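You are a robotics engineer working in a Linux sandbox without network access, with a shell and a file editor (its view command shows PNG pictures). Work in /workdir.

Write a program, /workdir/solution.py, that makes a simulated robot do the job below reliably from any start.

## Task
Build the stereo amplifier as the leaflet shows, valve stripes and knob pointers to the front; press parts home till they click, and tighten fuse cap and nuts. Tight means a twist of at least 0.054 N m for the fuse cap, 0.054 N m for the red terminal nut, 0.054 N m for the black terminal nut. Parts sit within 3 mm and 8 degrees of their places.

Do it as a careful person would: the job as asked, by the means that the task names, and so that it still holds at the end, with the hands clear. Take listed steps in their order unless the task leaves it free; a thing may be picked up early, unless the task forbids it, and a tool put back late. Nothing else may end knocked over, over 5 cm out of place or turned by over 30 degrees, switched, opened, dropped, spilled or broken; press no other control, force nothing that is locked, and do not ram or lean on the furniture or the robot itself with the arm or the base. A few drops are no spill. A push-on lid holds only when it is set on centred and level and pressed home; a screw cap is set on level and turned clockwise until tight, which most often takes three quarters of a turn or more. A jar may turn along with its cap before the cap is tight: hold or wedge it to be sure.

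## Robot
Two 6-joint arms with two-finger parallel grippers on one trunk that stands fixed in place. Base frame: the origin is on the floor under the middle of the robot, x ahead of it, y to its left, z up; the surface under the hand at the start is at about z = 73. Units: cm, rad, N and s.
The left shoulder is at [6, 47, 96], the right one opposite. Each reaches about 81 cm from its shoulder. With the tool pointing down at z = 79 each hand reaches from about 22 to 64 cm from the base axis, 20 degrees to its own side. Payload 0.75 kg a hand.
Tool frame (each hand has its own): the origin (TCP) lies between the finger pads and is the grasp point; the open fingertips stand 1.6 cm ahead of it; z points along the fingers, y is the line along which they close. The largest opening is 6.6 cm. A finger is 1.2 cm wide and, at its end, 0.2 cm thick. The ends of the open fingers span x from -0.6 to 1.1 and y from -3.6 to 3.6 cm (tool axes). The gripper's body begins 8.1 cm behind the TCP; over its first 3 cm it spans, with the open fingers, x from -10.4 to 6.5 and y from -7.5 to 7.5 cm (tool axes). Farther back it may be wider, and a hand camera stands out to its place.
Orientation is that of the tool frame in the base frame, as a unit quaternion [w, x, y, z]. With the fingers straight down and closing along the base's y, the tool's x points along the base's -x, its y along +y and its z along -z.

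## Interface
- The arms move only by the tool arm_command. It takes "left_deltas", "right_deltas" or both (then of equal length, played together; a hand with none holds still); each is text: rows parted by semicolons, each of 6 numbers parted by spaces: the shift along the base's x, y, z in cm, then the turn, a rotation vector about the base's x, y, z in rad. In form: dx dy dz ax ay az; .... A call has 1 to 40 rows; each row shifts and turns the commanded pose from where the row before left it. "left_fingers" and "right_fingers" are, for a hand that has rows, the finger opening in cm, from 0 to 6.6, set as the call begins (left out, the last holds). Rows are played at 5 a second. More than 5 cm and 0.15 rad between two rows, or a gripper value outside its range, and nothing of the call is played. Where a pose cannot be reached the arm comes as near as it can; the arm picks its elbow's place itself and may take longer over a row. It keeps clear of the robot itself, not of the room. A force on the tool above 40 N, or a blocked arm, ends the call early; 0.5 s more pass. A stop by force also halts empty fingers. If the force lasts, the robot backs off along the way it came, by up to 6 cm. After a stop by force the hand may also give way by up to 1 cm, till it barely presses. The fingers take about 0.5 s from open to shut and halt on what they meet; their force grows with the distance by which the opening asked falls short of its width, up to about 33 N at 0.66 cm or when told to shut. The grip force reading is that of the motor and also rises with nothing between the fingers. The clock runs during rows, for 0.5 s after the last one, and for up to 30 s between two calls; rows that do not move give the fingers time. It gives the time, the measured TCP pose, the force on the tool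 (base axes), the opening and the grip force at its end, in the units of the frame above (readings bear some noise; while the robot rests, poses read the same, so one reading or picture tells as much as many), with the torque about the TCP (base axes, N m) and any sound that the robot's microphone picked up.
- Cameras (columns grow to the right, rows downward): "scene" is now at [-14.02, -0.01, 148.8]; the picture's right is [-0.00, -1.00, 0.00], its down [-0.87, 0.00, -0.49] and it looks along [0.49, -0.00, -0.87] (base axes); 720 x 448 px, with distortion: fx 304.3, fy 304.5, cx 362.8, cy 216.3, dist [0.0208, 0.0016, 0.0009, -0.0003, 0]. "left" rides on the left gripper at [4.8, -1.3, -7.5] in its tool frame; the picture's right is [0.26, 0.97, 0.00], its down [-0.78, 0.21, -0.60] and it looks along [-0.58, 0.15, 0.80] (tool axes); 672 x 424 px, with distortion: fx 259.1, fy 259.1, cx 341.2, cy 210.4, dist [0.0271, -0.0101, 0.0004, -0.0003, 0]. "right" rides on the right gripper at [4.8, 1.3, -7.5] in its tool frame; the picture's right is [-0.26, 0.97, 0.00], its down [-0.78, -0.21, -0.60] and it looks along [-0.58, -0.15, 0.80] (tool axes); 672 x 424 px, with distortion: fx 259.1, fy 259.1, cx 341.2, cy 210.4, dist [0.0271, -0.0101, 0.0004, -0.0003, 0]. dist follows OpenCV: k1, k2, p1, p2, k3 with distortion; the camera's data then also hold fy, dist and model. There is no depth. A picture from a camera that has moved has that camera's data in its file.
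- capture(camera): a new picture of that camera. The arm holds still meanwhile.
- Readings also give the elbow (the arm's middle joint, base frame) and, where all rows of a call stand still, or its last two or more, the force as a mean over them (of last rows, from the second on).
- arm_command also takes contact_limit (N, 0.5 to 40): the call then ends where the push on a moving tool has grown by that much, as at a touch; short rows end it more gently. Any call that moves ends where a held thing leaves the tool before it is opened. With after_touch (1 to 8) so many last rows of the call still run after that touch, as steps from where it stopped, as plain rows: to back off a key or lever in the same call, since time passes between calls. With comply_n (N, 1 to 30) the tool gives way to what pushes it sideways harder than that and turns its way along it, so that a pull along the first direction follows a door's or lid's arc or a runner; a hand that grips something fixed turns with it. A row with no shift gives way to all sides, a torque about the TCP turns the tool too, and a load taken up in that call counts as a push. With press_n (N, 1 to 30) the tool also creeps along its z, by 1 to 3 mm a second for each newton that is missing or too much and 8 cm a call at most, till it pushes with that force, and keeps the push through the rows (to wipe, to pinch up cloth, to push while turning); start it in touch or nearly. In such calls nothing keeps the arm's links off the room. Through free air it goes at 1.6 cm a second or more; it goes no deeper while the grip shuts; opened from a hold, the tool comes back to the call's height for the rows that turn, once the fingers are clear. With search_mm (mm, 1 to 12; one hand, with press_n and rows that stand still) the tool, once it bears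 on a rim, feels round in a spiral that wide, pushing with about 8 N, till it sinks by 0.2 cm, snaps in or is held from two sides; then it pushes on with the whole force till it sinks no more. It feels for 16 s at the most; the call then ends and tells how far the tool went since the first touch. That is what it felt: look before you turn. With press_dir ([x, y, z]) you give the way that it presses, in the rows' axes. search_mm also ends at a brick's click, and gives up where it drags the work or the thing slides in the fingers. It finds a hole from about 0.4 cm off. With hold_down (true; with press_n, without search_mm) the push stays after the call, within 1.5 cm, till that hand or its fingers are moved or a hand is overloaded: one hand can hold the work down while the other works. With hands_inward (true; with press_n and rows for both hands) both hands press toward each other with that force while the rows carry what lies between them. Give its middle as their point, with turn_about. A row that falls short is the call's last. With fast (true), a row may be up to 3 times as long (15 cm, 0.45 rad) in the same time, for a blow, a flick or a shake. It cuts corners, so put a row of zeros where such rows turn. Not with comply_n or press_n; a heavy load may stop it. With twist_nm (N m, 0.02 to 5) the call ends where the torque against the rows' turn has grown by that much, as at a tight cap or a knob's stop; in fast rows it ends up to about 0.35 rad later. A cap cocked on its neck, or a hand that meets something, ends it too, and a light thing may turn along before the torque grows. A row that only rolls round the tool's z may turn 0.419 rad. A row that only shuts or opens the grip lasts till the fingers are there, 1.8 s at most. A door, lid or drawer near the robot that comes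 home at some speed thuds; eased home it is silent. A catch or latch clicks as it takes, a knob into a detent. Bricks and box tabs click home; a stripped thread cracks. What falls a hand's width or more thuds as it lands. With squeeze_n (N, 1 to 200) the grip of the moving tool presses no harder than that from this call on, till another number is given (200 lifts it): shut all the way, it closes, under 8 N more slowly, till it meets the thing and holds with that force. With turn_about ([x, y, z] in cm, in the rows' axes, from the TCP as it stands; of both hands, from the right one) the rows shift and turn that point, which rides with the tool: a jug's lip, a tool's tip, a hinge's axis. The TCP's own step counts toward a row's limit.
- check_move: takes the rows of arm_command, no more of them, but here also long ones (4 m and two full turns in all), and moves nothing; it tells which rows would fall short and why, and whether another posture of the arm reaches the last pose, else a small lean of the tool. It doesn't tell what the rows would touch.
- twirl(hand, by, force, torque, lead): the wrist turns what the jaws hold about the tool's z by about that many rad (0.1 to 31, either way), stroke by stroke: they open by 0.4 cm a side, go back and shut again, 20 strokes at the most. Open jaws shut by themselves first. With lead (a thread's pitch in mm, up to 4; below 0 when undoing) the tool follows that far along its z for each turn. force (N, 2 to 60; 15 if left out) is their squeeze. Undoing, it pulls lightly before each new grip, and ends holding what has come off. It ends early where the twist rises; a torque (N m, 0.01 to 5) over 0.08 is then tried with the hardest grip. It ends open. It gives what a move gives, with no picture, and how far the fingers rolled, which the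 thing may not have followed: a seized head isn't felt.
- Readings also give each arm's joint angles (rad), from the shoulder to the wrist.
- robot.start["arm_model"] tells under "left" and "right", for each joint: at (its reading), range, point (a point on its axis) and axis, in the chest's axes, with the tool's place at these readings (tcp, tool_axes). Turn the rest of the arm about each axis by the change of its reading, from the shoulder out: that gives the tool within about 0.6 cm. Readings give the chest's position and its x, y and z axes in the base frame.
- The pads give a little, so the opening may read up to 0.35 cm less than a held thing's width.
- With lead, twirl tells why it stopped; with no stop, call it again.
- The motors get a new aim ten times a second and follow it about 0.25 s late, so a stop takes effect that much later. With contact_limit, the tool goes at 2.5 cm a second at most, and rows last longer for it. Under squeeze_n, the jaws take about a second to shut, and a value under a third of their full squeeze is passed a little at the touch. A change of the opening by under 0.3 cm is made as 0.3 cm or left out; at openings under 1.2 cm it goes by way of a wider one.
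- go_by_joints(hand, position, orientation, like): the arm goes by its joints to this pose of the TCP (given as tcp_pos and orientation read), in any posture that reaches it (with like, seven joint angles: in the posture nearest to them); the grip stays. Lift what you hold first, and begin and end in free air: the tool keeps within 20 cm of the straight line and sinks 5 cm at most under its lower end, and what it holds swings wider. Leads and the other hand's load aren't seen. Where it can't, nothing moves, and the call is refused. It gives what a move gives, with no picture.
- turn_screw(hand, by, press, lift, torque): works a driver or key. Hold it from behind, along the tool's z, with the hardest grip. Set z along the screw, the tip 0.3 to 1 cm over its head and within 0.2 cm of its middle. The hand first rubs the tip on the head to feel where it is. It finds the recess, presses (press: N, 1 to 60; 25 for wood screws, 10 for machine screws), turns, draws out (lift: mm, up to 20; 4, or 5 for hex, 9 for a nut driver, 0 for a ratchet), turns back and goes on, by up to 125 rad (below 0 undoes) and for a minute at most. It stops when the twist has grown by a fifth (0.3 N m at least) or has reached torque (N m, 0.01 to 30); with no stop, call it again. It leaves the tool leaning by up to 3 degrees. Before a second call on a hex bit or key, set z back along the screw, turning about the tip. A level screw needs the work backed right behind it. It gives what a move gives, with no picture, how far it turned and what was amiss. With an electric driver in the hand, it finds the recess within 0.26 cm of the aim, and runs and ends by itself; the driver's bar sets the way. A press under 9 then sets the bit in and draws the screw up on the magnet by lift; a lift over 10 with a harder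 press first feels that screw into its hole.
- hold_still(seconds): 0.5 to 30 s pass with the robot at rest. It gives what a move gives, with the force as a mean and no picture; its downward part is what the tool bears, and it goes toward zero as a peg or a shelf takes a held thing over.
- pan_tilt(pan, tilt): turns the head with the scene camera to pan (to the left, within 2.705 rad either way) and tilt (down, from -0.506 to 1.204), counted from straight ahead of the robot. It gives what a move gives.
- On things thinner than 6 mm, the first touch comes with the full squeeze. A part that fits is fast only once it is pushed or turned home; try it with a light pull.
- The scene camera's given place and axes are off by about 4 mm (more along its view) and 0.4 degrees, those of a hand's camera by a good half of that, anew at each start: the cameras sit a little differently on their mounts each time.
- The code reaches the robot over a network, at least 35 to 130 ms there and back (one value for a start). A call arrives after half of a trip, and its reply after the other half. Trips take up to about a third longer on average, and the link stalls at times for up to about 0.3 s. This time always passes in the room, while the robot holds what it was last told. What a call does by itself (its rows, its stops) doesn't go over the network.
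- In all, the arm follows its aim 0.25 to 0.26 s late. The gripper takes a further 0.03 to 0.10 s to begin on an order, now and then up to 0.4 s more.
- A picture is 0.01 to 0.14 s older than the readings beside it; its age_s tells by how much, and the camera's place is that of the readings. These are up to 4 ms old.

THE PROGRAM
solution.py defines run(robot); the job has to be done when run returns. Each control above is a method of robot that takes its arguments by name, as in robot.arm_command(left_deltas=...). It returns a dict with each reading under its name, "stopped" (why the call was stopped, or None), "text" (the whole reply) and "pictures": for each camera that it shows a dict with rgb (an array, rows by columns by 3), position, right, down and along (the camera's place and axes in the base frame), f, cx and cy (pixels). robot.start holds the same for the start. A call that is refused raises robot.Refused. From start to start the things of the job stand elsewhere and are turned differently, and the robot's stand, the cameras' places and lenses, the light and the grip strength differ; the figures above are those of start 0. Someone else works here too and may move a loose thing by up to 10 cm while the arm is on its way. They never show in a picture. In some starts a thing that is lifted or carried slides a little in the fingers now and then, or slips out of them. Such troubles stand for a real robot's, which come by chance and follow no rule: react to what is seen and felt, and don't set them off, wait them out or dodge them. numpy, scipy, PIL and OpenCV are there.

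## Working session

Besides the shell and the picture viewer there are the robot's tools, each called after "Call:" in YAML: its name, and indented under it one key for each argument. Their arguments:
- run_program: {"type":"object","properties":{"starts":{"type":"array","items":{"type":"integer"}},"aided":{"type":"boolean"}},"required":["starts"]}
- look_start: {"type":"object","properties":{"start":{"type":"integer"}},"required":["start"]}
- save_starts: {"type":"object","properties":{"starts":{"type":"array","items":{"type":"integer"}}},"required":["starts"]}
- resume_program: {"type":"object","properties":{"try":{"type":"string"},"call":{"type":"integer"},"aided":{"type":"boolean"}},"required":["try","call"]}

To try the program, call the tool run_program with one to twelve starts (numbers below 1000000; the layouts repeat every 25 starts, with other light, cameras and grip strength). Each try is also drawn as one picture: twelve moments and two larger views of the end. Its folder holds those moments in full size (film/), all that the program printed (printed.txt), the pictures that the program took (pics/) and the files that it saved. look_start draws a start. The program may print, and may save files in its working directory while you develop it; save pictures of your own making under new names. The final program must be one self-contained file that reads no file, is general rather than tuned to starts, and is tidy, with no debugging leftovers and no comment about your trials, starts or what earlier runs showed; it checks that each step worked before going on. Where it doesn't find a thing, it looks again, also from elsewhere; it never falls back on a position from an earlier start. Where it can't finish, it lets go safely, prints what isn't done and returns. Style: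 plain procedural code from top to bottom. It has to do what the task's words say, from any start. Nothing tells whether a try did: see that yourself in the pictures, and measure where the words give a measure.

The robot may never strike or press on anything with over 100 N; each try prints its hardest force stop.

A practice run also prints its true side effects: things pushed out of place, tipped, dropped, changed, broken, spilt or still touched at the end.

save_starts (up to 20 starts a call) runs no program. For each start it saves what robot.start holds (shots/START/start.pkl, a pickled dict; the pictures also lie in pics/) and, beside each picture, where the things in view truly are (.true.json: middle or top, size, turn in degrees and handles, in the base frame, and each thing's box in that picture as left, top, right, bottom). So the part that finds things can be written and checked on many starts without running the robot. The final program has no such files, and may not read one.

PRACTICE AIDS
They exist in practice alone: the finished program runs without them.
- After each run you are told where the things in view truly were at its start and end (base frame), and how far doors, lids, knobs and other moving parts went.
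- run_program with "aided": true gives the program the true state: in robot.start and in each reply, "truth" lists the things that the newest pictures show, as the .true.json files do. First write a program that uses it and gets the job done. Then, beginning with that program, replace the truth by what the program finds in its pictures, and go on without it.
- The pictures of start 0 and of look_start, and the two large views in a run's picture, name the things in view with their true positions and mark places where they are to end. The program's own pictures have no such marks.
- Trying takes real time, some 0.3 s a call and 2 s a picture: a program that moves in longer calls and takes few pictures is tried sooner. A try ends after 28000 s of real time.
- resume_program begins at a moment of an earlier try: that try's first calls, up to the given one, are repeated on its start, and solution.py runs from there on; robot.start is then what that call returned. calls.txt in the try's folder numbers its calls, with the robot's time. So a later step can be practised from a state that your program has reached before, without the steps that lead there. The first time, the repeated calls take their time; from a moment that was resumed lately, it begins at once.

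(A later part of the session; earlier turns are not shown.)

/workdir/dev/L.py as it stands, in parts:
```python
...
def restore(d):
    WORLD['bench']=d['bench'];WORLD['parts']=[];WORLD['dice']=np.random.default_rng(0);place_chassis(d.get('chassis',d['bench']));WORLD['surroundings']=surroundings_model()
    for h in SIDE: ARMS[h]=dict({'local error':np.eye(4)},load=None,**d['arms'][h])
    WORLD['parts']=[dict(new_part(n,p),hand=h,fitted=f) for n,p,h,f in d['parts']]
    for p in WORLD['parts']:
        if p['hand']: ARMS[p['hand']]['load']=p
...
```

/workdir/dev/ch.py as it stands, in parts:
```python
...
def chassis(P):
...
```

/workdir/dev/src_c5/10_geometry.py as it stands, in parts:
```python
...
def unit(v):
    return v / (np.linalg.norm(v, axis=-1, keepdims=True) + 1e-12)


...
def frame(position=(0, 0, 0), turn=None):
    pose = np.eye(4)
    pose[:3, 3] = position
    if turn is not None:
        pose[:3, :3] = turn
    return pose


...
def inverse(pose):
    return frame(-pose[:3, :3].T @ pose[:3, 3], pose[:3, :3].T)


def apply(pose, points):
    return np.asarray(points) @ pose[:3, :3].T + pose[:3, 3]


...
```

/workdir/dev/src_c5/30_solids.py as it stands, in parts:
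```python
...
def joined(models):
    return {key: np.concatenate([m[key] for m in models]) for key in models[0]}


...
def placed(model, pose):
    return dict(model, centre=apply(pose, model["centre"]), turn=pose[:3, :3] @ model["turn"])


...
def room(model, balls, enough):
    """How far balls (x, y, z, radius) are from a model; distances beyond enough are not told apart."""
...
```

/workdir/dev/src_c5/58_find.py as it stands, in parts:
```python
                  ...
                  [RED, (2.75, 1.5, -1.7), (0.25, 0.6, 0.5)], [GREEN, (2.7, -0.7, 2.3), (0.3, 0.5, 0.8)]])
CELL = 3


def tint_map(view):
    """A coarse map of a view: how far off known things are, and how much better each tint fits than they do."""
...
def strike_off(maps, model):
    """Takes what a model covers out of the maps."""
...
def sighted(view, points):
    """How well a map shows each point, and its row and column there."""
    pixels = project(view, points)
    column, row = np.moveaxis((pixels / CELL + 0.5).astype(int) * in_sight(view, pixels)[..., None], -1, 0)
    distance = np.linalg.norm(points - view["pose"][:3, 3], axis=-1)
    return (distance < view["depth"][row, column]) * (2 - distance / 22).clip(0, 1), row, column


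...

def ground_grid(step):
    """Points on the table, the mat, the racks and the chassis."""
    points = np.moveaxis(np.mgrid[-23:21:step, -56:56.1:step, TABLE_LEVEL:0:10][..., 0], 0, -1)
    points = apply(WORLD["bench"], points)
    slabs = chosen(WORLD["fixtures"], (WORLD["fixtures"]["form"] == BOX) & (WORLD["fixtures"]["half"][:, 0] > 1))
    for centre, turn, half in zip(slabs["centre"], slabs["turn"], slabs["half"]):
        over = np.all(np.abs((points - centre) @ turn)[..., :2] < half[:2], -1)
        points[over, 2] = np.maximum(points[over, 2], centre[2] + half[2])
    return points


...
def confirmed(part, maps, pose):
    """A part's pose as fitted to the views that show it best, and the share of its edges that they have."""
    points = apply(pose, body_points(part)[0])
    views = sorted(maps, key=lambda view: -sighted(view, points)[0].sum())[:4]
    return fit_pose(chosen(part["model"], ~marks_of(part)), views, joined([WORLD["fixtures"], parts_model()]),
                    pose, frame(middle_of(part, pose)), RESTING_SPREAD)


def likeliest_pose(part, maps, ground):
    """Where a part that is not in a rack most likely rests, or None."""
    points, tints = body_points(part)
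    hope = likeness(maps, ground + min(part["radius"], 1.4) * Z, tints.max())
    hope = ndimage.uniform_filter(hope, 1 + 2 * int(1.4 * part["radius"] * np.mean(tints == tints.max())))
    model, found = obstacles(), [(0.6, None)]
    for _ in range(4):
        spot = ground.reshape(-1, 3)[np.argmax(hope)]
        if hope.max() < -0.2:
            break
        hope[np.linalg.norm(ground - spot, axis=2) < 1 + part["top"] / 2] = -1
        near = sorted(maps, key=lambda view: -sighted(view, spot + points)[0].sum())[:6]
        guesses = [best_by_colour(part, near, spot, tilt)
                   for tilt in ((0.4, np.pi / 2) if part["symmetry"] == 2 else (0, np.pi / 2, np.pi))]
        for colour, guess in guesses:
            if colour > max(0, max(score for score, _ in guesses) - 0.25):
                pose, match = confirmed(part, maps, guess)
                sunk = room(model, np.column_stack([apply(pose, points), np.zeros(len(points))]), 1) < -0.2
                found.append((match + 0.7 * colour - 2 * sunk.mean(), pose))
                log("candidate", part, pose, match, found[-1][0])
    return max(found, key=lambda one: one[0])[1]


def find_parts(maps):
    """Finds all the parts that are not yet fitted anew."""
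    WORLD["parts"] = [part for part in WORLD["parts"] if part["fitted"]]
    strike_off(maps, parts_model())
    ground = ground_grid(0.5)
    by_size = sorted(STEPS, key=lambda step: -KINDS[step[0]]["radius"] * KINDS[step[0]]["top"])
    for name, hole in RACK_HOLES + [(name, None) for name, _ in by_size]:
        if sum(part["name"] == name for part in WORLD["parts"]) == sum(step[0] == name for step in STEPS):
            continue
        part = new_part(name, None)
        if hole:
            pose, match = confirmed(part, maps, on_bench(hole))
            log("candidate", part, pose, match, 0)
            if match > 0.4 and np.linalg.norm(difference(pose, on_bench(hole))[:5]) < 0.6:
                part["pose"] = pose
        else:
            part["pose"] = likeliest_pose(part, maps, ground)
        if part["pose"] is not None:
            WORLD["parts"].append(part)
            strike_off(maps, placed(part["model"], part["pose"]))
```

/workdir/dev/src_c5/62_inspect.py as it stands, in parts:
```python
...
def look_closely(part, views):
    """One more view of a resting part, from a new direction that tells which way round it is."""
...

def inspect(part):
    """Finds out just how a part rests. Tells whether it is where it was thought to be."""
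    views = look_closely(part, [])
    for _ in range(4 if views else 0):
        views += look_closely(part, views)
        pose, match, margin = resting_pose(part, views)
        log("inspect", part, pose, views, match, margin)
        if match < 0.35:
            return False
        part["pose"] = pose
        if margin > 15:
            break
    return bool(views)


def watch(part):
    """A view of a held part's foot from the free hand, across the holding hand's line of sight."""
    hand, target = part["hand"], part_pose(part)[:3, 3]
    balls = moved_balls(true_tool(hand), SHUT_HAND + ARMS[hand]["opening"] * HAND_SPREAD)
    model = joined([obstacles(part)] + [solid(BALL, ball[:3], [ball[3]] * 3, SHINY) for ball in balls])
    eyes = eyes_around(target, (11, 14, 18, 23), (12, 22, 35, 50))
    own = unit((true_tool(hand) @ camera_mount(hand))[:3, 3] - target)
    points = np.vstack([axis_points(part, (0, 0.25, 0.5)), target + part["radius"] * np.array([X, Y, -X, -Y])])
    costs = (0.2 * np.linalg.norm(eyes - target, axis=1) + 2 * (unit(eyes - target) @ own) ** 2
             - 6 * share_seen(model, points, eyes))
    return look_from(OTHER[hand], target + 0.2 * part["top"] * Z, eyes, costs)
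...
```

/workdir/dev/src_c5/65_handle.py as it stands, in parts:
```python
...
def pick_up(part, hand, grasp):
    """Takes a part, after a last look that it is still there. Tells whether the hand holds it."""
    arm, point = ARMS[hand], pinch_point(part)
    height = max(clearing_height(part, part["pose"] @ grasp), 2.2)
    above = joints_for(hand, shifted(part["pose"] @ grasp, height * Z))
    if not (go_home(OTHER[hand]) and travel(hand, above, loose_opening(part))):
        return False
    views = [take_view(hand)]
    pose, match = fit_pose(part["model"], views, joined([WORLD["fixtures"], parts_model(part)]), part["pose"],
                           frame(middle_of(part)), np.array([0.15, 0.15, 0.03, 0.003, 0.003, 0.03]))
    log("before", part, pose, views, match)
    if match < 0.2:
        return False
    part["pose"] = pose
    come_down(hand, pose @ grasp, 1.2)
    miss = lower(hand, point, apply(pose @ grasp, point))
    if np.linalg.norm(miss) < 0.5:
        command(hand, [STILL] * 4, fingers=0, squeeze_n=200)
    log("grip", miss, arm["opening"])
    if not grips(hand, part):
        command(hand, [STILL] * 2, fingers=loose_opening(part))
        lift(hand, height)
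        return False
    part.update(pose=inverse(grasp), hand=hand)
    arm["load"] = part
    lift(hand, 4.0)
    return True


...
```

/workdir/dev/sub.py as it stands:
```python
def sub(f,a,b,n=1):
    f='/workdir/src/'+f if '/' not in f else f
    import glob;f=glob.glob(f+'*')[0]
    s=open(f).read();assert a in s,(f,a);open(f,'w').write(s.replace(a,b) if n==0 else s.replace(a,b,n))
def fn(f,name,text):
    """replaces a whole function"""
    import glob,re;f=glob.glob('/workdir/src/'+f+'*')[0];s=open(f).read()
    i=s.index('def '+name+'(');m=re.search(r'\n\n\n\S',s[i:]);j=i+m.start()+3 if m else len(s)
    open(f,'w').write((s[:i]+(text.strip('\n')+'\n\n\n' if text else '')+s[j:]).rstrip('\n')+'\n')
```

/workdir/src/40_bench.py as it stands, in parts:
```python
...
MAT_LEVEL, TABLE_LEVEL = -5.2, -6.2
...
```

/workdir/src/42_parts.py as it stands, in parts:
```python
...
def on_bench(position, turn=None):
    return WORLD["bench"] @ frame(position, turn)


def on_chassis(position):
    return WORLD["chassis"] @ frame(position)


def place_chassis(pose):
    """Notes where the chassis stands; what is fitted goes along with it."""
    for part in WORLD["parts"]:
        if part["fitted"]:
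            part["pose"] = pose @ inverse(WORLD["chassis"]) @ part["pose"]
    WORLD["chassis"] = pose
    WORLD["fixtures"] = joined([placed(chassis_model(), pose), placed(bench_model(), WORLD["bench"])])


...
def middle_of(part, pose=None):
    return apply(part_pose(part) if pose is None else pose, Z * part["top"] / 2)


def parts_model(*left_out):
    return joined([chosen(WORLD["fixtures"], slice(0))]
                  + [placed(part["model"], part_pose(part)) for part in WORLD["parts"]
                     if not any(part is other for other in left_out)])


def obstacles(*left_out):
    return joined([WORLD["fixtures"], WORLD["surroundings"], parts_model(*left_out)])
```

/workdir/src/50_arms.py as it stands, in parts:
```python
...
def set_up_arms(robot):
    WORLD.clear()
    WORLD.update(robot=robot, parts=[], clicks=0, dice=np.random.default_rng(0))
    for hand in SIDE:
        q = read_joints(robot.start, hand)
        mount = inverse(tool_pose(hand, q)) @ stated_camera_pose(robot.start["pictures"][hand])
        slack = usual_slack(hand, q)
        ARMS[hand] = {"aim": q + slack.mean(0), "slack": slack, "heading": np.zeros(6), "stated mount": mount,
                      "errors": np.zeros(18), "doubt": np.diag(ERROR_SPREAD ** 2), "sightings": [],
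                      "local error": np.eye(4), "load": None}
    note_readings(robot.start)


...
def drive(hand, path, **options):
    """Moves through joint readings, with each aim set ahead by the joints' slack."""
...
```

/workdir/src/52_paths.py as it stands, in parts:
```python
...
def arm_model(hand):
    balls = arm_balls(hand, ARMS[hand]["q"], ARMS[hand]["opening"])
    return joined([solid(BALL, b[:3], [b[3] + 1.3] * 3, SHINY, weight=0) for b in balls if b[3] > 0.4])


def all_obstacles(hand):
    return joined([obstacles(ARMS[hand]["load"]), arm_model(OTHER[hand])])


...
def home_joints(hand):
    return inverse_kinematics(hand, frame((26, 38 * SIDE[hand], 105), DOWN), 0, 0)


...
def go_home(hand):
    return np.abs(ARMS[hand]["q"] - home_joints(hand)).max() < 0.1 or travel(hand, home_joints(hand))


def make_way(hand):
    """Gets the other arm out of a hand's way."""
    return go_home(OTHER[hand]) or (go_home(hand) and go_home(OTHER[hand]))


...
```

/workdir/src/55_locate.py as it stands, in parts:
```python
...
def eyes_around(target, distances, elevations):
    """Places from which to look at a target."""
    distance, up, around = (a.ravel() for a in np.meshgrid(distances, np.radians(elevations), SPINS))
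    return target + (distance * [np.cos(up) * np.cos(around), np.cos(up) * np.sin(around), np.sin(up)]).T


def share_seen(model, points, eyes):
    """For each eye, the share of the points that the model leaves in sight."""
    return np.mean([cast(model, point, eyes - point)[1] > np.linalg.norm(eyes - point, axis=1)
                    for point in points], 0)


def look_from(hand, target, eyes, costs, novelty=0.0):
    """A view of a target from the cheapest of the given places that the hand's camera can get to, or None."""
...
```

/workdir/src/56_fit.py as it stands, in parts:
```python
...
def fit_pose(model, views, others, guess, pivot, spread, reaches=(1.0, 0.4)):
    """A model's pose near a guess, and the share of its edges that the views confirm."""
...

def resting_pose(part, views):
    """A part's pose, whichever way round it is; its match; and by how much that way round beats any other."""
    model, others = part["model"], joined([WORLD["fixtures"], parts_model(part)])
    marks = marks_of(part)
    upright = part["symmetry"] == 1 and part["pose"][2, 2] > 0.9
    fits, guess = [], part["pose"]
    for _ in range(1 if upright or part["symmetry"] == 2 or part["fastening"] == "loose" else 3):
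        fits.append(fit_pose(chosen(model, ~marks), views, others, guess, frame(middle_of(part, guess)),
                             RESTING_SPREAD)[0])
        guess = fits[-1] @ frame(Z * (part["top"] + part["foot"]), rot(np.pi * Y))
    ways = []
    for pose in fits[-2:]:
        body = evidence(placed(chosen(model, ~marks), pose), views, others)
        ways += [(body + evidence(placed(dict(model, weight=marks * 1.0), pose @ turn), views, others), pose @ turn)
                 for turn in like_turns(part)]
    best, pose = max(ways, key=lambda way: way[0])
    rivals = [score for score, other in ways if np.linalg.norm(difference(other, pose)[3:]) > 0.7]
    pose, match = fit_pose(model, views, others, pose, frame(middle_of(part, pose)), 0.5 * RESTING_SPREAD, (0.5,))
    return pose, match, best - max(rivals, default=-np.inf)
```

```bash
cd /workdir && cat runs/01[4-9]*/out.txt | grep -o "\['.*" | sed -E 's/[0-9.-]+/N/g' | sort | uniq -c | sort -rn | head -30 | cut -c1-330
```

```text
     51 ['heard: snap']
     21 ['the right tool went since the first touch: [N, N, N]']
     21 ['the left tool went since the first touch: [N, N, N]', 'stopped in row N (left hand): it sank and bears again, or is held from two sides; the commanded pose is now the measured one']
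     19 ['the left tool went since the first touch: [N, N, N]']
      9 ['the right tool went since the first touch: [N, N, N]', 'stopped in row N (right hand): it sank and bears again, or is held from two sides; the commanded pose is now the measured one']
      4 ['stopped in row N (left hand): the held thing left the tool; the commanded pose is now the measured one']
      3 ['the left tool went since the first touch: [N, N, N]', 'heard: snap', 'stopped in row N (left hand): it sank and bears again, or is held from two sides; the commanded pose is now the measured one']
      3 ['stopped in row N (left hand): the force on the tool passed its limit at N N (the readings are from after the stop); the commanded pose is now the measured one']
      2 ['heard: pop']
      1 ['stopped in row N (right hand): the force on the tool passed its limit at N N (the readings are from after the stop); the commanded pose is now the measured one']
```

```bash
cd /workdir && for d in runs/01[3-58]*; do grep -H -A16 " screw " $d/out.txt 2>/dev/null | cut -c1-220 | head -40; done | head -90; sed -n 1,60p runs/019_start10/out.txt | cut -c1-170
```

```text
runs/014_start12/out.txt:  173 screw right -25.00 5
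runs/014_start12/out.txt-  182 stroke [-0.03 -0.07 0.02] [-0.08 0.00 -0.43] 1.95 [-8.40 -12.10 -1.20]
runs/014_start12/out.txt-  189 stroke [-0.07 -0.03 0.00] [-0.04 0.00 -0.08] 1.93 [-7.10 -11.50 2.20]
runs/014_start12/out.txt-  196 stroke [-0.04 -0.02 0.01] [-0.03 0.01 -0.03] 1.91 [-7.70 -10.70 0.40]
runs/014_start12/out.txt-  203 stroke [-0.04 -0.05 -0.01] [-0.04 0.02 -0.08] 1.89 [-7.50 -10.80 0.80]
runs/014_start12/out.txt-  210 stroke [0.02 -0.01 0.08] [-0.02 0.01 0.03] 1.89 [-6.60 -9.50 1.10]
runs/014_start12/out.txt-  217 stroke [-0.12 -0.05 0.05] [-0.10 -0.02 0.01] 1.89 [-8.50 -11.10 0.90]
runs/014_start12/out.txt-  224 stroke [-0.04 -0.02 -0.01] [-0.01 0.00 -0.03] 1.89 [-5.90 -7.70 0.70]
runs/014_start12/out.txt-  231 stroke [-0.08 -0.06 -0.08] [-0.13 0.00 -0.08] 1.89 [-7.00 -10.20 0.10]
runs/014_start12/out.txt-  238 stroke [-0.06 -0.09 0.02] [-0.13 -0.03 -0.07] 1.89 [-6.90 -9.60 -0.10]
runs/014_start12/out.txt-  244 stroke [-0.04 0.17] [-0.12 -0.07 -0.02] 1.91 [-6.90 -9.40 -0.30]
runs/014_start12/out.txt-  screwed True
runs/014_start12/out.txt-   TRUE [-6.4 0.0 2.4] yaw -93.0 tilt 0 z [1.1 3.6]
runs/014_start12/out.txt-== pilot lamp jewel 248 t 430.9 cpu 17
runs/014_start12/out.txt-== red terminal nut 248 t 430.9 cpu 17
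runs/014_start12/out.txt-  252 inspect [250, 252] [0.60 0.68] d [1.1 -0.2 -0.4] [0 0 0] [0.70 23.03]
runs/014_start12/out.txt-   TRUE [-13.6 -29.9 -4.4] yaw 159.0 tilt 0 z [-5.2 -3.6]
--
runs/014_start12/out.txt:  321 screw left 0.00 12
runs/014_start12/out.txt-  335 stroke [0.04 0.05 0.00 0.02 -0.04 0.05] [0.01 -0.07 -0.19] 1.64 [12.10 -7.90 -2.80]
runs/014_start12/out.txt-  346 stroke [0.07 -0.00 0.04 0.04 0.01 0.03] [0.05 0.00 -0.02] 1.64 [12.80 -9.50 -0.40]
runs/014_start12/out.txt-  357 stroke [0.02 0.04 -0.00 0.06 0.03 0.04] [0.04 0.05 0.11] 1.64 [12.00 -8.30 2.10]
runs/014_start12/out.txt-  367 stroke [0.00 0.00 0.01 0.03 0.07 0.02] [0.03 -0.08 0.09] 1.64 [14.50 -9.90 -0.30]
runs/014_start12/out.txt-  378 stroke [0.02 0.00 0.10 0.02 0.01 0.03] [0.02 0.06 0.08] 1.64 [13.80 -9.50 0.70]
runs/014_start12/out.txt-  390 stroke [-0.02 0.02 0.03 0.06 0.01 0.03] [0.01 0.11 0.06] 1.64 [13.80 -9.30 0.90]
runs/014_start12/out.txt-  401 stroke [0.04 0.02 0.05 0.03 0.07 0.02] [0.03 -0.01 0.24] 1.64 [11.60 -8.20 0.10]
runs/014_start12/out.txt-  screwed False
runs/014_start12/out.txt-   TRUE [-1.8 15.0 1.8] yaw -158.0 tilt 0 z [1.0 2.6]
runs/014_start12/out.txt-== black terminal nut 408 t 693.8 cpu 23
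runs/014_start12/out.txt-  413 inspect [411, 413] [0.15 0.73] d [1.5 -0.4 -0.3] [-1 1 -0] [0.68 18.73]
runs/014_start12/out.txt-   TRUE [-17.7 -42.2 -4.4] yaw 112.0 tilt 0 z [-5.2 -3.6]
runs/014_start12/out.txt-  plan right -15 False 5.8
runs/014_start12/out.txt-  416 before [416] [0.62] d [-0.1 -0.2 0.0] [-0 -0 0] [0.76]
runs/014_start12/out.txt-  420 grip [0.01 -0.07 0.03] 1.72
runs/014_start12/out.txt-  422 held [422] [0.46] d [0.0 0.2 0.1] [-1 -1 0] [0.67]
--
runs/014_start12/out.txt:  486 screw left 0.00 12
runs/014_start12/out.txt-  498 stroke [0.02 0.02 0.01 -0.03 0.00 0.01] [0.06 0.04 -0.10] 1.64 [13.60 -9.10 -1.70]
runs/014_start12/out.txt-  512 stroke [0.02 0.10 0.03 0.02 -0.03 0.05] [0.10 0.08 0.13] 1.64 [11.80 -8.30 0.10]
runs/014_start12/out.txt-  523 stroke [0.04 0.02 -0.01 -0.00 0.00 -0.02] [0.00 0.03 -0.07] 1.64 [15.10 -11.50 -2.90]
runs/014_start19/out.txt:  226 screw left 0.00 12
runs/014_start19/out.txt-  242 stroke [0.03 0.00 0.03 0.04 0.03 0.01] [-0.00 -0.07 -0.04] 1.64 [8.10 -8.60 -0.40]
runs/014_start19/out.txt-  252 stroke [0.00 0.04 0.07 0.03 -0.01 0.01] [0.03 0.04 -0.09] 1.64 [10.80 -8.10 -0.30]
runs/014_start19/out.txt-  263 stroke [0.02 0.03 0.07 0.01 0.00 0.04] [0.04 0.02 -0.02] 1.64 [2.30 -3.00 -0.10]
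runs/014_start19/out.txt-  274 stroke [0.04 0.04 0.03 0.03 0.02 0.04] [0.01 0.02 0.06] 1.64 [4.80 -5.70 1.10]
runs/014_start19/out.txt-  289 stroke [0.04 0.05 0.00 0.10 0.03 0.02] [0.04 0.04 -0.20] 1.64 [9.10 -6.80 -1.20]
runs/014_start19/out.txt-  302 stroke [0.02 0.06 0.05 0.02 0.06 0.06] [0.04 0.03 -0.05] 1.64 [2.80 -3.90 0.00]
runs/014_start19/out.txt-  313 stroke [0.00 0.02 0.01 0.07 0.04 0.05] [0.04 0.05 0.03] 1.64 [9.20 -6.70 1.30]
runs/014_start19/out.txt-  screwed False
runs/014_start19/out.txt-   TRUE [-1.8 15.0 1.8] yaw -97.0 tilt 0 z [1.0 2.6]
runs/014_start19/out.txt-== black terminal nut 324 t 538.2 cpu 21
runs/014_start19/out.txt-  329 inspect [327, 329] [0.61 0.64] d [-0.8 0.7 -0.4] [-2 -0 -0] [0.70 18.54]
runs/014_start19/out.txt-   TRUE [-18.4 -25.1 -4.4] yaw 156.0 tilt 0 z [-5.2 -3.6]
runs/014_start19/out.txt-  plan right 15 False 5.1
runs/014_start19/out.txt-  331 before [331] [0.47] d [-0.0 -0.4 0.0] [0 0 -0] [0.50]
runs/014_start19/out.txt-  335 grip [0.04 0.06 0.04] 1.64
runs/014_start19/out.txt-  337 held [337] [0.55] d [4.2 2.9 -0.7] [9 -11 1] [0.52]
runs/014_start5/out.txt:  224 screw left 0.00 12
runs/014_start5/out.txt-  238 stroke [-0.02 0.09 0.10 0.03 0.04 -0.02] [-0.09 -0.05 -0.06] 1.94 [4.70 -4.60 -0.40]
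runs/014_start5/out.txt-  248 stroke [0.05 0.03 0.02 0.04 0.03 0.02] [-0.06 -0.00 -0.08] 1.91 [6.50 -9.40 0.50]
runs/014_start5/out.txt-  261 stroke [0.04 0.02 0.02 0.06 0.00 0.02] [0.02 -0.01 -0.07] 1.87 [6.70 -8.40 1.20]
runs/014_start5/out.txt-  273 stroke [0.07 0.07 0.02 0.08 0.08 0.22] [-0.08 -0.08 0.07] 1.94 [4.80 -6.20 0.80]
runs/014_start5/out.txt-  screwed True
runs/014_start5/out.txt-   TRUE [-6.4 0.0 2.4] yaw -121.0 tilt 0 z [1.1 3.6]
runs/014_start5/out.txt-== pilot lamp jewel 277 t 447.9 cpu 21
runs/014_start5/out.txt-  282 inspect [280, 282] [0.00 0.44] d [3.7 6.9 1.2] [157 -83 0] [0.62 17.77]
runs/014_start5/out.txt-   no truth
runs/014_start5/out.txt-  no plan
runs/014_start5/out.txt-== red terminal nut 282 t 465.7 cpu 22
runs/014_start5/out.txt-  286 inspect [284, 286] [0.17 0.57] d [-0.3 -0.0 -0.3] [-1 1 0] [0.64 19.90]
runs/014_start5/out.txt-   TRUE [-14.0 -16.5 -4.4] yaw 143.0 tilt 0 z [-5.2 -3.6]
runs/014_start5/out.txt-  plan left 0 True 1.4
runs/014_start5/out.txt-  289 before [289] [0.30] d [-0.5 -0.1 0.0] [-0 -0 0] [0.53]
runs/014_start5/out.txt-  298 grip [0.14 0.05 0.10] 1.66
--
runs/014_start5/out.txt:  320 screw left 0.00 12
runs/014_start5/out.txt-  332 stroke [0.06 -0.01 0.01 0.09 0.06 0.02] [-0.06 -0.09 -0.09] 1.66 [9.20 -8.60 -4.90]
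runs/014_start5/out.txt-  345 stroke [0.05 -0.00 0.05 0.10 0.03 -0.00] [0.00 -0.02 -0.05] 1.66 [5.70 -5.10 -0.10]
runs/014_start5/out.txt-  356 stroke [0.05 0.05 -0.01 0.05 -0.00 -0.02] [-0.02 -0.03 -0.13] 1.62 [9.40 -7.60 0.30]
runs/014_start5/out.txt-  367 stroke [0.03 0.00 0.01 0.08 0.04 0.01] [0.04 0.06 -0.05] 1.66 [9.90 -5.00 0.20]
runs/014_start5/out.txt-  379 stroke [0.08 -0.03 0.05 0.05 -0.00 -0.00] [0.04 0.07 -0.02] 1.62 [9.70 -6.90 0.20]
runs/014_start5/out.txt-  389 stroke [-0.03 0.10 0.05 0.05 0.01 -0.00] [0.03 0.02 -0.02] 1.66 [7.20 -5.80 -0.20]
runs/014_start5/out.txt-  399 stroke [0.06 0.05 0.00 -0.02 0.03 0.06] [0.01 -0.06 -0.04] 1.66 [3.60 -3.50 0.30]
runs/014_start5/out.txt-  screwed False
runs/014_start5/out.txt-   TRUE [-1.8 15.0 1.8] yaw -51.0 tilt 0 z [1.0 2.6]
runs/014_start5/out.txt-== black terminal nut 405 t 678.0 cpu 25
runs/014_start5/out.txt-  410 inspect [408, 410] [0.21 0.59] d [-0.7 0.2 -0.2] [-2 -2 0] [0.66 18.60]
runs/014_start5/out.txt-   TRUE [3.8 -49.6 -5.4] yaw 51.0 tilt 0 z [-6.2 -4.6]
runs/014_start5/out.txt-  plan right 0 False 4.9
runs/014_start5/out.txt-  412 before [412] [0.34] d [-0.2 -0.1 -0.1] [0 0 0] [0.63]
parts 17
== cartridge fuse 62 t 137.3 cpu 10
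  66 inspect [64, 66] [0.62 0.82] d [1.8 0.7 -0.6] [-0 -0 -0] [0.68 inf]
  plan right -25 True 1.3
  68 before [68] [0.66] d [0.5 0.4 0.0] [-0 0 -0] [0.71]
  74 grip [-0.04 -0.03 -0.06] 0.48
  76 held [76] [0.65] d [0.0 -0.1 -0.2] [0 0 0] [0.66]
  80 held [80, 79] [0.59 0.57] d [0.3 0.4 -0.1] [1 -1 0] [0.50]
  83 held [82, 83] [0.65 0.54] d [-0.2 -0.2 -0.2] [-2 1 0] [0.57]
    91 hover [-0.3 0.2 15.8] [-2.0 1.8 0.1] 2 F [2 5 2]
    92 sink [-0.3 0.8 15.6] [-2.0 1.6 0.2] 3 F [2 5 4]
    93 sink [-0.6 0.4 13.7] [-1.9 1.6 0.2] 2 F [2 4 2]
    94 sink [-0.5 0.7 13.2] [-1.8 1.5 0.2] 2 F [1 3 3]
    95 sink [-0.6 0.8 12.3] [-1.7 1.6 0.1] 2 F [2 3 3]
    96 sink [-1.0 0.1 9.5] [-1.7 1.6 0.1] 3 F [1 4 3]
    97 sink [-0.9 0.2 8.3] [-1.6 1.8 -0.0] 3 F [-1 -1 3]
    98 sink [-0.6 0.3 6.8] [-1.7 1.6 0.1] 3 F [-1 -1 2]
    99 sink [-0.7 0.1 4.6] [-1.7 1.6 0.1] 2 F [-1 -1 2]
    100 sink [-0.5 0.8 3.4] [-1.7 1.6 0.1] 4 F [-2 1 4]
    101 sink [-1.0 1.0 1.3] [-1.5 1.6 0.2] 3 F [0 2 4]
    102 sink [-0.8 0.5 -1.0] [-1.6 1.6 0.2] 3 F [-0 -1 3]
    103 sink [-0.8 0.7 -1.5] [-1.6 1.5 0.2] 7 F [1 3 7]
  105 held [104, 105] [0.58 0.55] d [-0.5 -0.5 0.7] [-0 -0 0] [0.51]
  RESULT direct 0 h0 -1.5 h -1.5 of 16.5 seen [-0.2 -0.3 -0.7] tilt 2.1 turn [0.1 -0.0 -0.1]
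    106 push [-1.3 0.8 -1.3] [-1.5 1.5 0.1] 0 F [-1 -5 1]
  110 held [109, 110] [0.61 0.53] d [1.0 1.4 -0.5] [2 -1 0] [0.53]
    114 hover [0.1 -0.9 16.1] [1.7 -0.8 -0.3] 2 F [-0 0 2]
    115 sink [0.3 -0.7 15.5] [1.8 -0.8 -0.3] 4 F [0 -1 4]
    116 sink [0.4 -0.3 15.5] [1.9 -0.8 -0.2] 5 F [-0 -1 5]
    117 sink [0.6 0.6 15.5] [2.2 -0.9 -0.2] 7 F [-1 2 7]
    118 push [-0.5 -2.8 6.8] [-0.9 0.2 0.2] 8 F [-3 -8 1]
   [119] ['the right tool went since the first touch: [-0.08, -0.02, -0.1]']
    119 search [-0.8 -2.3 -2.0] [-0.3 -0.3 -0.4] 10 F [-1 -12 9]
  121 held [120, 121] [0.58 0.56] d [-1.0 -1.0 0.9] [-2 1 -0] [0.55]
  RESULT builtin 2 h0 15.5 h -2.0 of 16.5 seen [-1.6 -1.8 -1.3] tilt 2.2 turn [-0.2 2.1 0.1]
    122 push [-1.0 -2.3 -2.1] [-0.5 -0.6 -0.4] 0 F [-2 -13 -1]
  126 held [125, 126] [0.62 0.55] d [0.2 0.4 0.0] [1 -1 0] [0.54]
    140 hover [0.3 0.0 16.6] [2.3 -0.9 0.1] -0 F [4 8 1]
    141 sink [0.4 0.1 16.6] [2.3 -1.0 0.2] 5 F [4 8 6]
    142 sink [0.3 0.2 16.6] [2.3 -1.1 0.2] 5 F [3 8 6]
    143 sink [0.3 0.4 16.7] [2.5 -1.2 0.1] 4 F [4 7 5]
    144 sink [0.1 1.0 16.6] [2.7 -1.2 0.0] 7 F [2 7 8]
    145 search [0.2 1.0 16.6] [2.7 -1.3 0.1] 6 F [1 1 6]
    146 search [0.1 1.1 16.6] [3.1 -1.4 0.1] 4 F [6 12 6]
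    147 search [0.1 1.0 16.6] [3.1 -1.4 0.2] 5 F [-1 -1 5]
    148 search [-0.0 0.9 16.6] [3.1 -1.4 0.0] 2 F [1 1 2]
    149 search [-0.0 0.9 16.5] [3.3 -1.7 0.2] 6 F [4 10 7]
    150 search [-0.3 0.0 16.4] [3.0 -1.6 0.3] 4 F [-5 -9 2]
    151 search [-0.2 0.3 16.3] [3.1 -1.6 0.1] 8 F [4 8 9]
    152 search [-0.5 -0.2 16.3] [3.5 -1.7 0.3] 7 F [-2 -1 7]
    153 search [0.6 1.6 16.4] [3.0 -1.4 0.1] 4 F [-5 -12 3]
    154 search [-0.7 -0.3 16.0] [3.6 -1.7 0.0] 7 F [4 12 8]
    155 search [-0.4 -1.1 15.9] [3.1 -1.3 0.3] 6 F [-6 -12 4]
    156 search [1.1 1.6 15.7] [3.1 -1.5 -0.2] 4 F [4 4 4]
    157 search [-2.8 -5.1 3.9] [2.5 -1.2 0.1] 1 F [4 11 2]
    158 sink [-2.7 -5.0 3.7] [2.6 -1.2 0.1] 2 F [4 10 3]
    159 sink [-2.4 -4.8 3.4] [2.7 -1.3 0.1] 1 F [3 9 2]
    160 sink [-2.3 -4.6 3.4] [2.8 -1.3 0.1] 2 F [2 8 2]
    161 sink [-1.7 -4.3 2.5] [3.0 -1.4 0.2] 3 F [3 8 4]
    162 sink [-1.6 -4.0 2.3] [3.2 -1.5 0.2] 4 F [3 8 5]
```

```bash
cd /workdir && git init -q 2>/dev/null; rm src/57_survey.py; cat > src/59_survey.py <<'EOF'
def calibrate_arms():
    """Each hand looks at the chassis in many postures, from well above it at first."""
    for hand in SIDE:
        drive(hand, [home_joints(hand)])
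    WORLD["unseen"] = [unseen_model()]
    for hand, side in SIDE.items():
        target = on_bench((-1, 7 * side, 0))[:3, 3]
        for distance in (24, 22, 18, 16, 16, 16):
            eyes = eyes_around(target, (distance, distance + 4), (45, 60, 75))
            look_from(hand, target, eyes, 0.2 * np.linalg.norm(eyes - target, axis=1), novelty=3)
        go_home(hand)


def survey(ground, need):
    """Maps of views that show each point of the ground about as often as needed."""
    model, maps = obstacles(), []
    lack = need * (room(model, np.insert(ground, 3, 0.3, -1), 1) > 0)
    for hand, side in SIDE.items():
        make_way(hand)
        while True:
            own = lack.clip(0) * (side * ground[..., 1] > -1)
            wanted = ndimage.gaussian_filter(own, 2.5, mode="constant") * (own > 0)
            if wanted.max() < 0.15 * need:
                break
            target = ground.reshape(-1, 3)[np.argmax(wanted)]
            near = (np.linalg.norm(ground - target, axis=-1) < 7) & (own > 0)
            eyes = eyes_around(target, (17, 21, 27), (45, 60, 75))
            costs = 0.15 * np.linalg.norm(eyes - target, axis=1) - 2 * unit(eyes - target)[:, 2]
            costs -= 5 * share_seen(model, ground[near][::3], eyes)
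            for view in maps:
                costs += 2 * np.exp(-np.sum((eyes - view["pose"][:3, 3]) ** 2, 1) / 60)
            view = look_from(hand, target, eyes, costs, novelty=0.5)
            lack[near] -= 0.15 * need if view else need
            if view:
                maps.append(tint_map(view))
                strike_off(maps[-1:], parts_model())
                lack -= sighted(maps[-1], ground)[0]
        go_home(hand)
    return maps


def search(around, reach, need):
    """Forgets the loose parts near a place, and looks there for all that are missing."""
    WORLD["parts"] = [part for part in WORLD["parts"]
                      if part["fitted"] or np.linalg.norm(middle_of(part) - around) > reach - 5]
    WORLD["unseen"] = [unseen_model()]
    maps = survey(ground_grid(2, around, reach) + 0.8 * Z, need)
    WORLD["unseen"] = []
    if maps:
        find_parts(maps, ground_grid(0.5, around, reach))
    log("search", maps, reach)
EOF
cd dev && python3 - <<'EOF'
from sub import *
open('/workdir/src/40_bench.py','a').write('''

def unseen_model():
    """The space that parts may take up while it isn't known where they are."""
    return placed(joined([box(0, 0, -30, MAT_LEVEL + 6.3, 50, 116, SHINY), box(7.3, 31.5, -30, 5.6, 5, 20, SHINY),
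                          box(0.8, 0, -30, 3.5, 20, 34, SHINY)]), WORLD["bench"])
''')
sub('52','return joined([obstacles(ARMS[hand]["load"]), arm_model(OTHER[hand])])','return joined([obstacles(ARMS[hand]["load"]), arm_model(OTHER[hand])] + WORLD["unseen"])')
sub('50','parts=[], clicks=0,','parts=[], unseen=[], clicks=0,')
sub('58','''def ground_grid(step):
    """Points on the table, the mat, the racks and the chassis."""
    points = np.moveaxis(np.mgrid[-23:21:step, -56:56.1:step, TABLE_LEVEL:0:10][..., 0], 0, -1)
''','''def ground_grid(step, around, reach):
    """Points around a place on the table, the mat, the racks and the chassis."""
    middle = apply(inverse(WORLD["bench"]), around)[:2].clip(*GROUND)
    low, high = (middle - reach).clip(*GROUND), (middle + reach).clip(*GROUND)
    points = np.moveaxis(np.mgrid[low[0]:high[0]:step, low[1]:high[1]:step, TABLE_LEVEL:0:10][..., 0], 0, -1)
''')
sub('58','CELL = 3\n','CELL = 3\n# The corners of the ground that is searched, in the bench\'s frame.\nGROUND = np.array([(-23, -56), (21, 56.1)])\n')
sub('58','joined([WORLD["fixtures"], parts_model()]),','joined([WORLD["fixtures"], parts_model(part)]),')
sub('58','model, found = obstacles(), [','model, found = obstacles(part), [')
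sub('58','''def find_parts(maps):
    """Finds all the parts that are not yet fitted anew."""
    WORLD["parts"] = [part for part in WORLD["parts"] if part["fitted"]]
    strike_off(maps, parts_model())
    ground = ground_grid(0.5)
''','''def find_parts(maps, ground):
    """Looks for the parts that are missing, in their racks first."""
''')
sub('56','def resting_pose(part, views):\n    """A part\'s pose, whichever','def resting_pose(part, guess, views):\n    """A part\'s pose near a guess, whichever')
sub('56','''part["pose"][2, 2] > 0.9
    fits, guess = [], part["pose"]
''','''guess[2, 2] > 0.9
    fits = []
''')
sub('42','def place_chassis(','''def rim_height(part, place):
    """How high over a place in a rack or on the chassis a part meets its rim; 0 for any other place."""
    holes = [on_bench(hole) for name, hole in RACK_HOLES if name == part["name"]]
    holes += [on_chassis(seat) for name, seat in STEPS if name == part["name"]]
    return part["rise"] * (place[2, 2] > 0.9 and any(np.linalg.norm((hole - place)[:3, 3]) < 1 for hole in holes))


def place_chassis(''')
sub('62','        go_home(OTHER[hand])\n','        make_way(hand)\n')
fn('62','inspect','''
def inspect(part):
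    """Finds out just how a part and its neighbours rest. Tells whether it is about where it was thought to be."""
    views = look_closely(part, [])
    for round_ in range(4 if views else 0):
        views += look_closely(part, views)
        guesses = [part["pose"]]
        if round_ == 0 and not rim_height(part, part["pose"]):
            maps = [tint_map(view) for view in views]
            strike_off(maps, parts_model(part))
            guesses.append(likeliest_pose(part, maps, ground_grid(0.5, middle_of(part), 2)))
        pose, match, margin = max((resting_pose(part, guess, views) for guess in guesses if guess is not None),
                                  key=lambda fit: fit[1])
        log("inspect", part, pose, views, match, margin)
        if match < 0.35:
            return False
        part["pose"] = pose
        if margin > 15:
            break
    for other in neighbours(part) if views else []:
        pose, match = refit(other, views, 0.5 * RESTING_SPREAD)
        if match > 0.5:
            other["pose"] = pose
    return bool(views)
''')
sub('62','def inspect(part):','''def neighbours(part):
    """The loose parts near a part, the nearest first."""
    distances = [(np.linalg.norm(middle_of(other) - middle_of(part)), k) for k, other in enumerate(WORLD["parts"])
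                 if other is not part and not other["fitted"]]
    return [WORLD["parts"][k] for distance, k in sorted(distances) if distance < 10]


def refit(part, views, spread):
    """The pose and the match of a resting part that may have moved a little."""
    return fit_pose(part["model"], views, joined([WORLD["fixtures"], parts_model(part)]), part["pose"],
                    frame(middle_of(part)), spread)


def inspect(part):''')
sub('/workdir/dev/L.py',"WORLD['parts']=[];WORLD['dice']","WORLD['parts']=[];WORLD['unseen']=[];WORLD['dice']")
EOF
cd ..; grep -h " before " runs/019*/out.txt | awk '{print $NF}' | tr -d '[]' | sort -n | awk '{a[NR]=$1} END{print NR; for(i=1;i<=12;i++) printf a[i]" "; print a[int(NR/2)]}'; grep -h " held " runs/019*/out.txt | awk '{print $NF}' | tr -d '[]' | sort -n | awk '{a[NR]=$1} END{print NR; for(i=1;i<=30;i+=2) printf a[i]" "; print a[int(NR/2)]}'; grep -h " inspect " runs/019*/out.txt | awk '{print $(NF-1)}' | tr -d '[]' | sort -n | awk '{a[NR]=$1} END{print NR; for(i=1;i<=20;i++) printf a[i]" "; print a[int(NR/2)]}'; grep -h -B0 "clicked" runs/019*/out.txt | cut -c1-90 | sort -k5 | head -70
```

```text
42
0.30 0.51 0.53 0.53 0.54 0.56 0.56 0.58 0.59 0.59 0.61 0.61 0.65
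368
one' one' one' one' one' one' one' one' one' one' one' 0.37 0.39 0.40 0.41 0.60
78
0.13 0.30 0.31 0.34 0.50 0.52 0.52 0.54 0.54 0.54 0.54 0.55 0.56 0.56 0.56 0.57 0.57 0.58 0.58 0.58 0.63
  clicked on top False
  clicked on top False
  clicked on top False
  clicked on top False
  clicked on top False
--
--
--
--
--
--
--
--
--
--
--
--
--
--
--
--
--
--
--
--
--
--
--
--
--
--
--
--
--
--
--
--
--
--
--
--
--
--
  clicked False TRUE [-6.5 -0.1 1.6] yaw -88.0 tilt 0 z [0.0 3.2]
  clicked False TRUE [7.3 -35.5 -3.6] yaw -105.0 tilt 0 z [-5.2 -2.0]
  clicked True TRUE [-2.6 -5.3 3.1] yaw -94.0 tilt 1 z [0.3 5.9]
  clicked True TRUE [-2.6 -5.6 3.2] yaw -89.0 tilt 7 z [0.3 6.2]
  clicked False TRUE [-2.7 -5.8 3.6] yaw -85.0 tilt 7 z [0.6 6.5]
  clicked False TRUE [-2.7 -8.6 1.0] yaw 139.0 tilt 90 z [-0.3 2.3]
  clicked False TRUE [-6.4 0.0 1.6] yaw -139.0 tilt 0 z [0.0 3.2]
  clicked False TRUE [-6.4 0.0 1.6] yaw -147.0 tilt 0 z [0.0 3.2]
  clicked False TRUE [-6.4 0.0 1.6] yaw -148.0 tilt 0 z [0.0 3.2]
  clicked False TRUE [-6.4 0.0 1.6] yaw -168.0 tilt 0 z [0.0 3.2]
  clicked False TRUE [-11.7 0.9 -4.9] yaw -175.0 tilt 90 z [-5.3 -4.4]
  clicked False TRUE [-13.1 1.0 -4.1] yaw 171.0 tilt 90 z [-5.4 -2.9]
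  clicked False TRUE [-3.7 10.2 1.4] yaw -90.0 tilt 90 z [-0.4 3.3]
  clicked True TRUE [-0.0 10.4 4.8] yaw -90.0 tilt 0 z [0.2 9.5]
  clicked True TRUE [-0.2 10.4 4.8] yaw -90.0 tilt 0 z [0.2 9.5]
  clicked True TRUE [-0.4 10.5 4.8] yaw -89.0 tilt 0 z [0.2 9.5]
  clicked True TRUE [-0.0 10.5 4.8] yaw -90.0 tilt 0 z [0.2 9.5]
  clicked True TRUE [-0.0 10.5 4.8] yaw -90.0 tilt 0 z [0.2 9.5]
  clicked True TRUE [-0.0 10.5 4.8] yaw -90.0 tilt 0 z [0.2 9.5]
  clicked False TRUE [7.3 13.1 3.4] yaw 89.0 tilt 0 z [0.3 6.5]
  clicked True TRUE [7.0 13.2 3.3] yaw 90.0 tilt 0 z [0.2 6.4]
  clicked True TRUE [7.0 13.3 3.3] yaw -90.0 tilt 0 z [0.2 6.4]
  clicked True TRUE [7.0 13.3 3.3] yaw 90.0 tilt 0 z [0.2 6.4]
  clicked True TRUE [6.5 13.4 3.3] yaw 90.0 tilt 0 z [0.2 6.4]
  clicked False TRUE [-6.2 2.8 0.3] yaw -3.0 tilt 90 z [-0.1 0.8]
  clicked True TRUE [7.0 6.9 2.9] yaw -169.0 tilt 0 z [0.0 5.8]
  clicked True TRUE [6.8 6.9 2.9] yaw 57.0 tilt 0 z [0.0 5.8]
```

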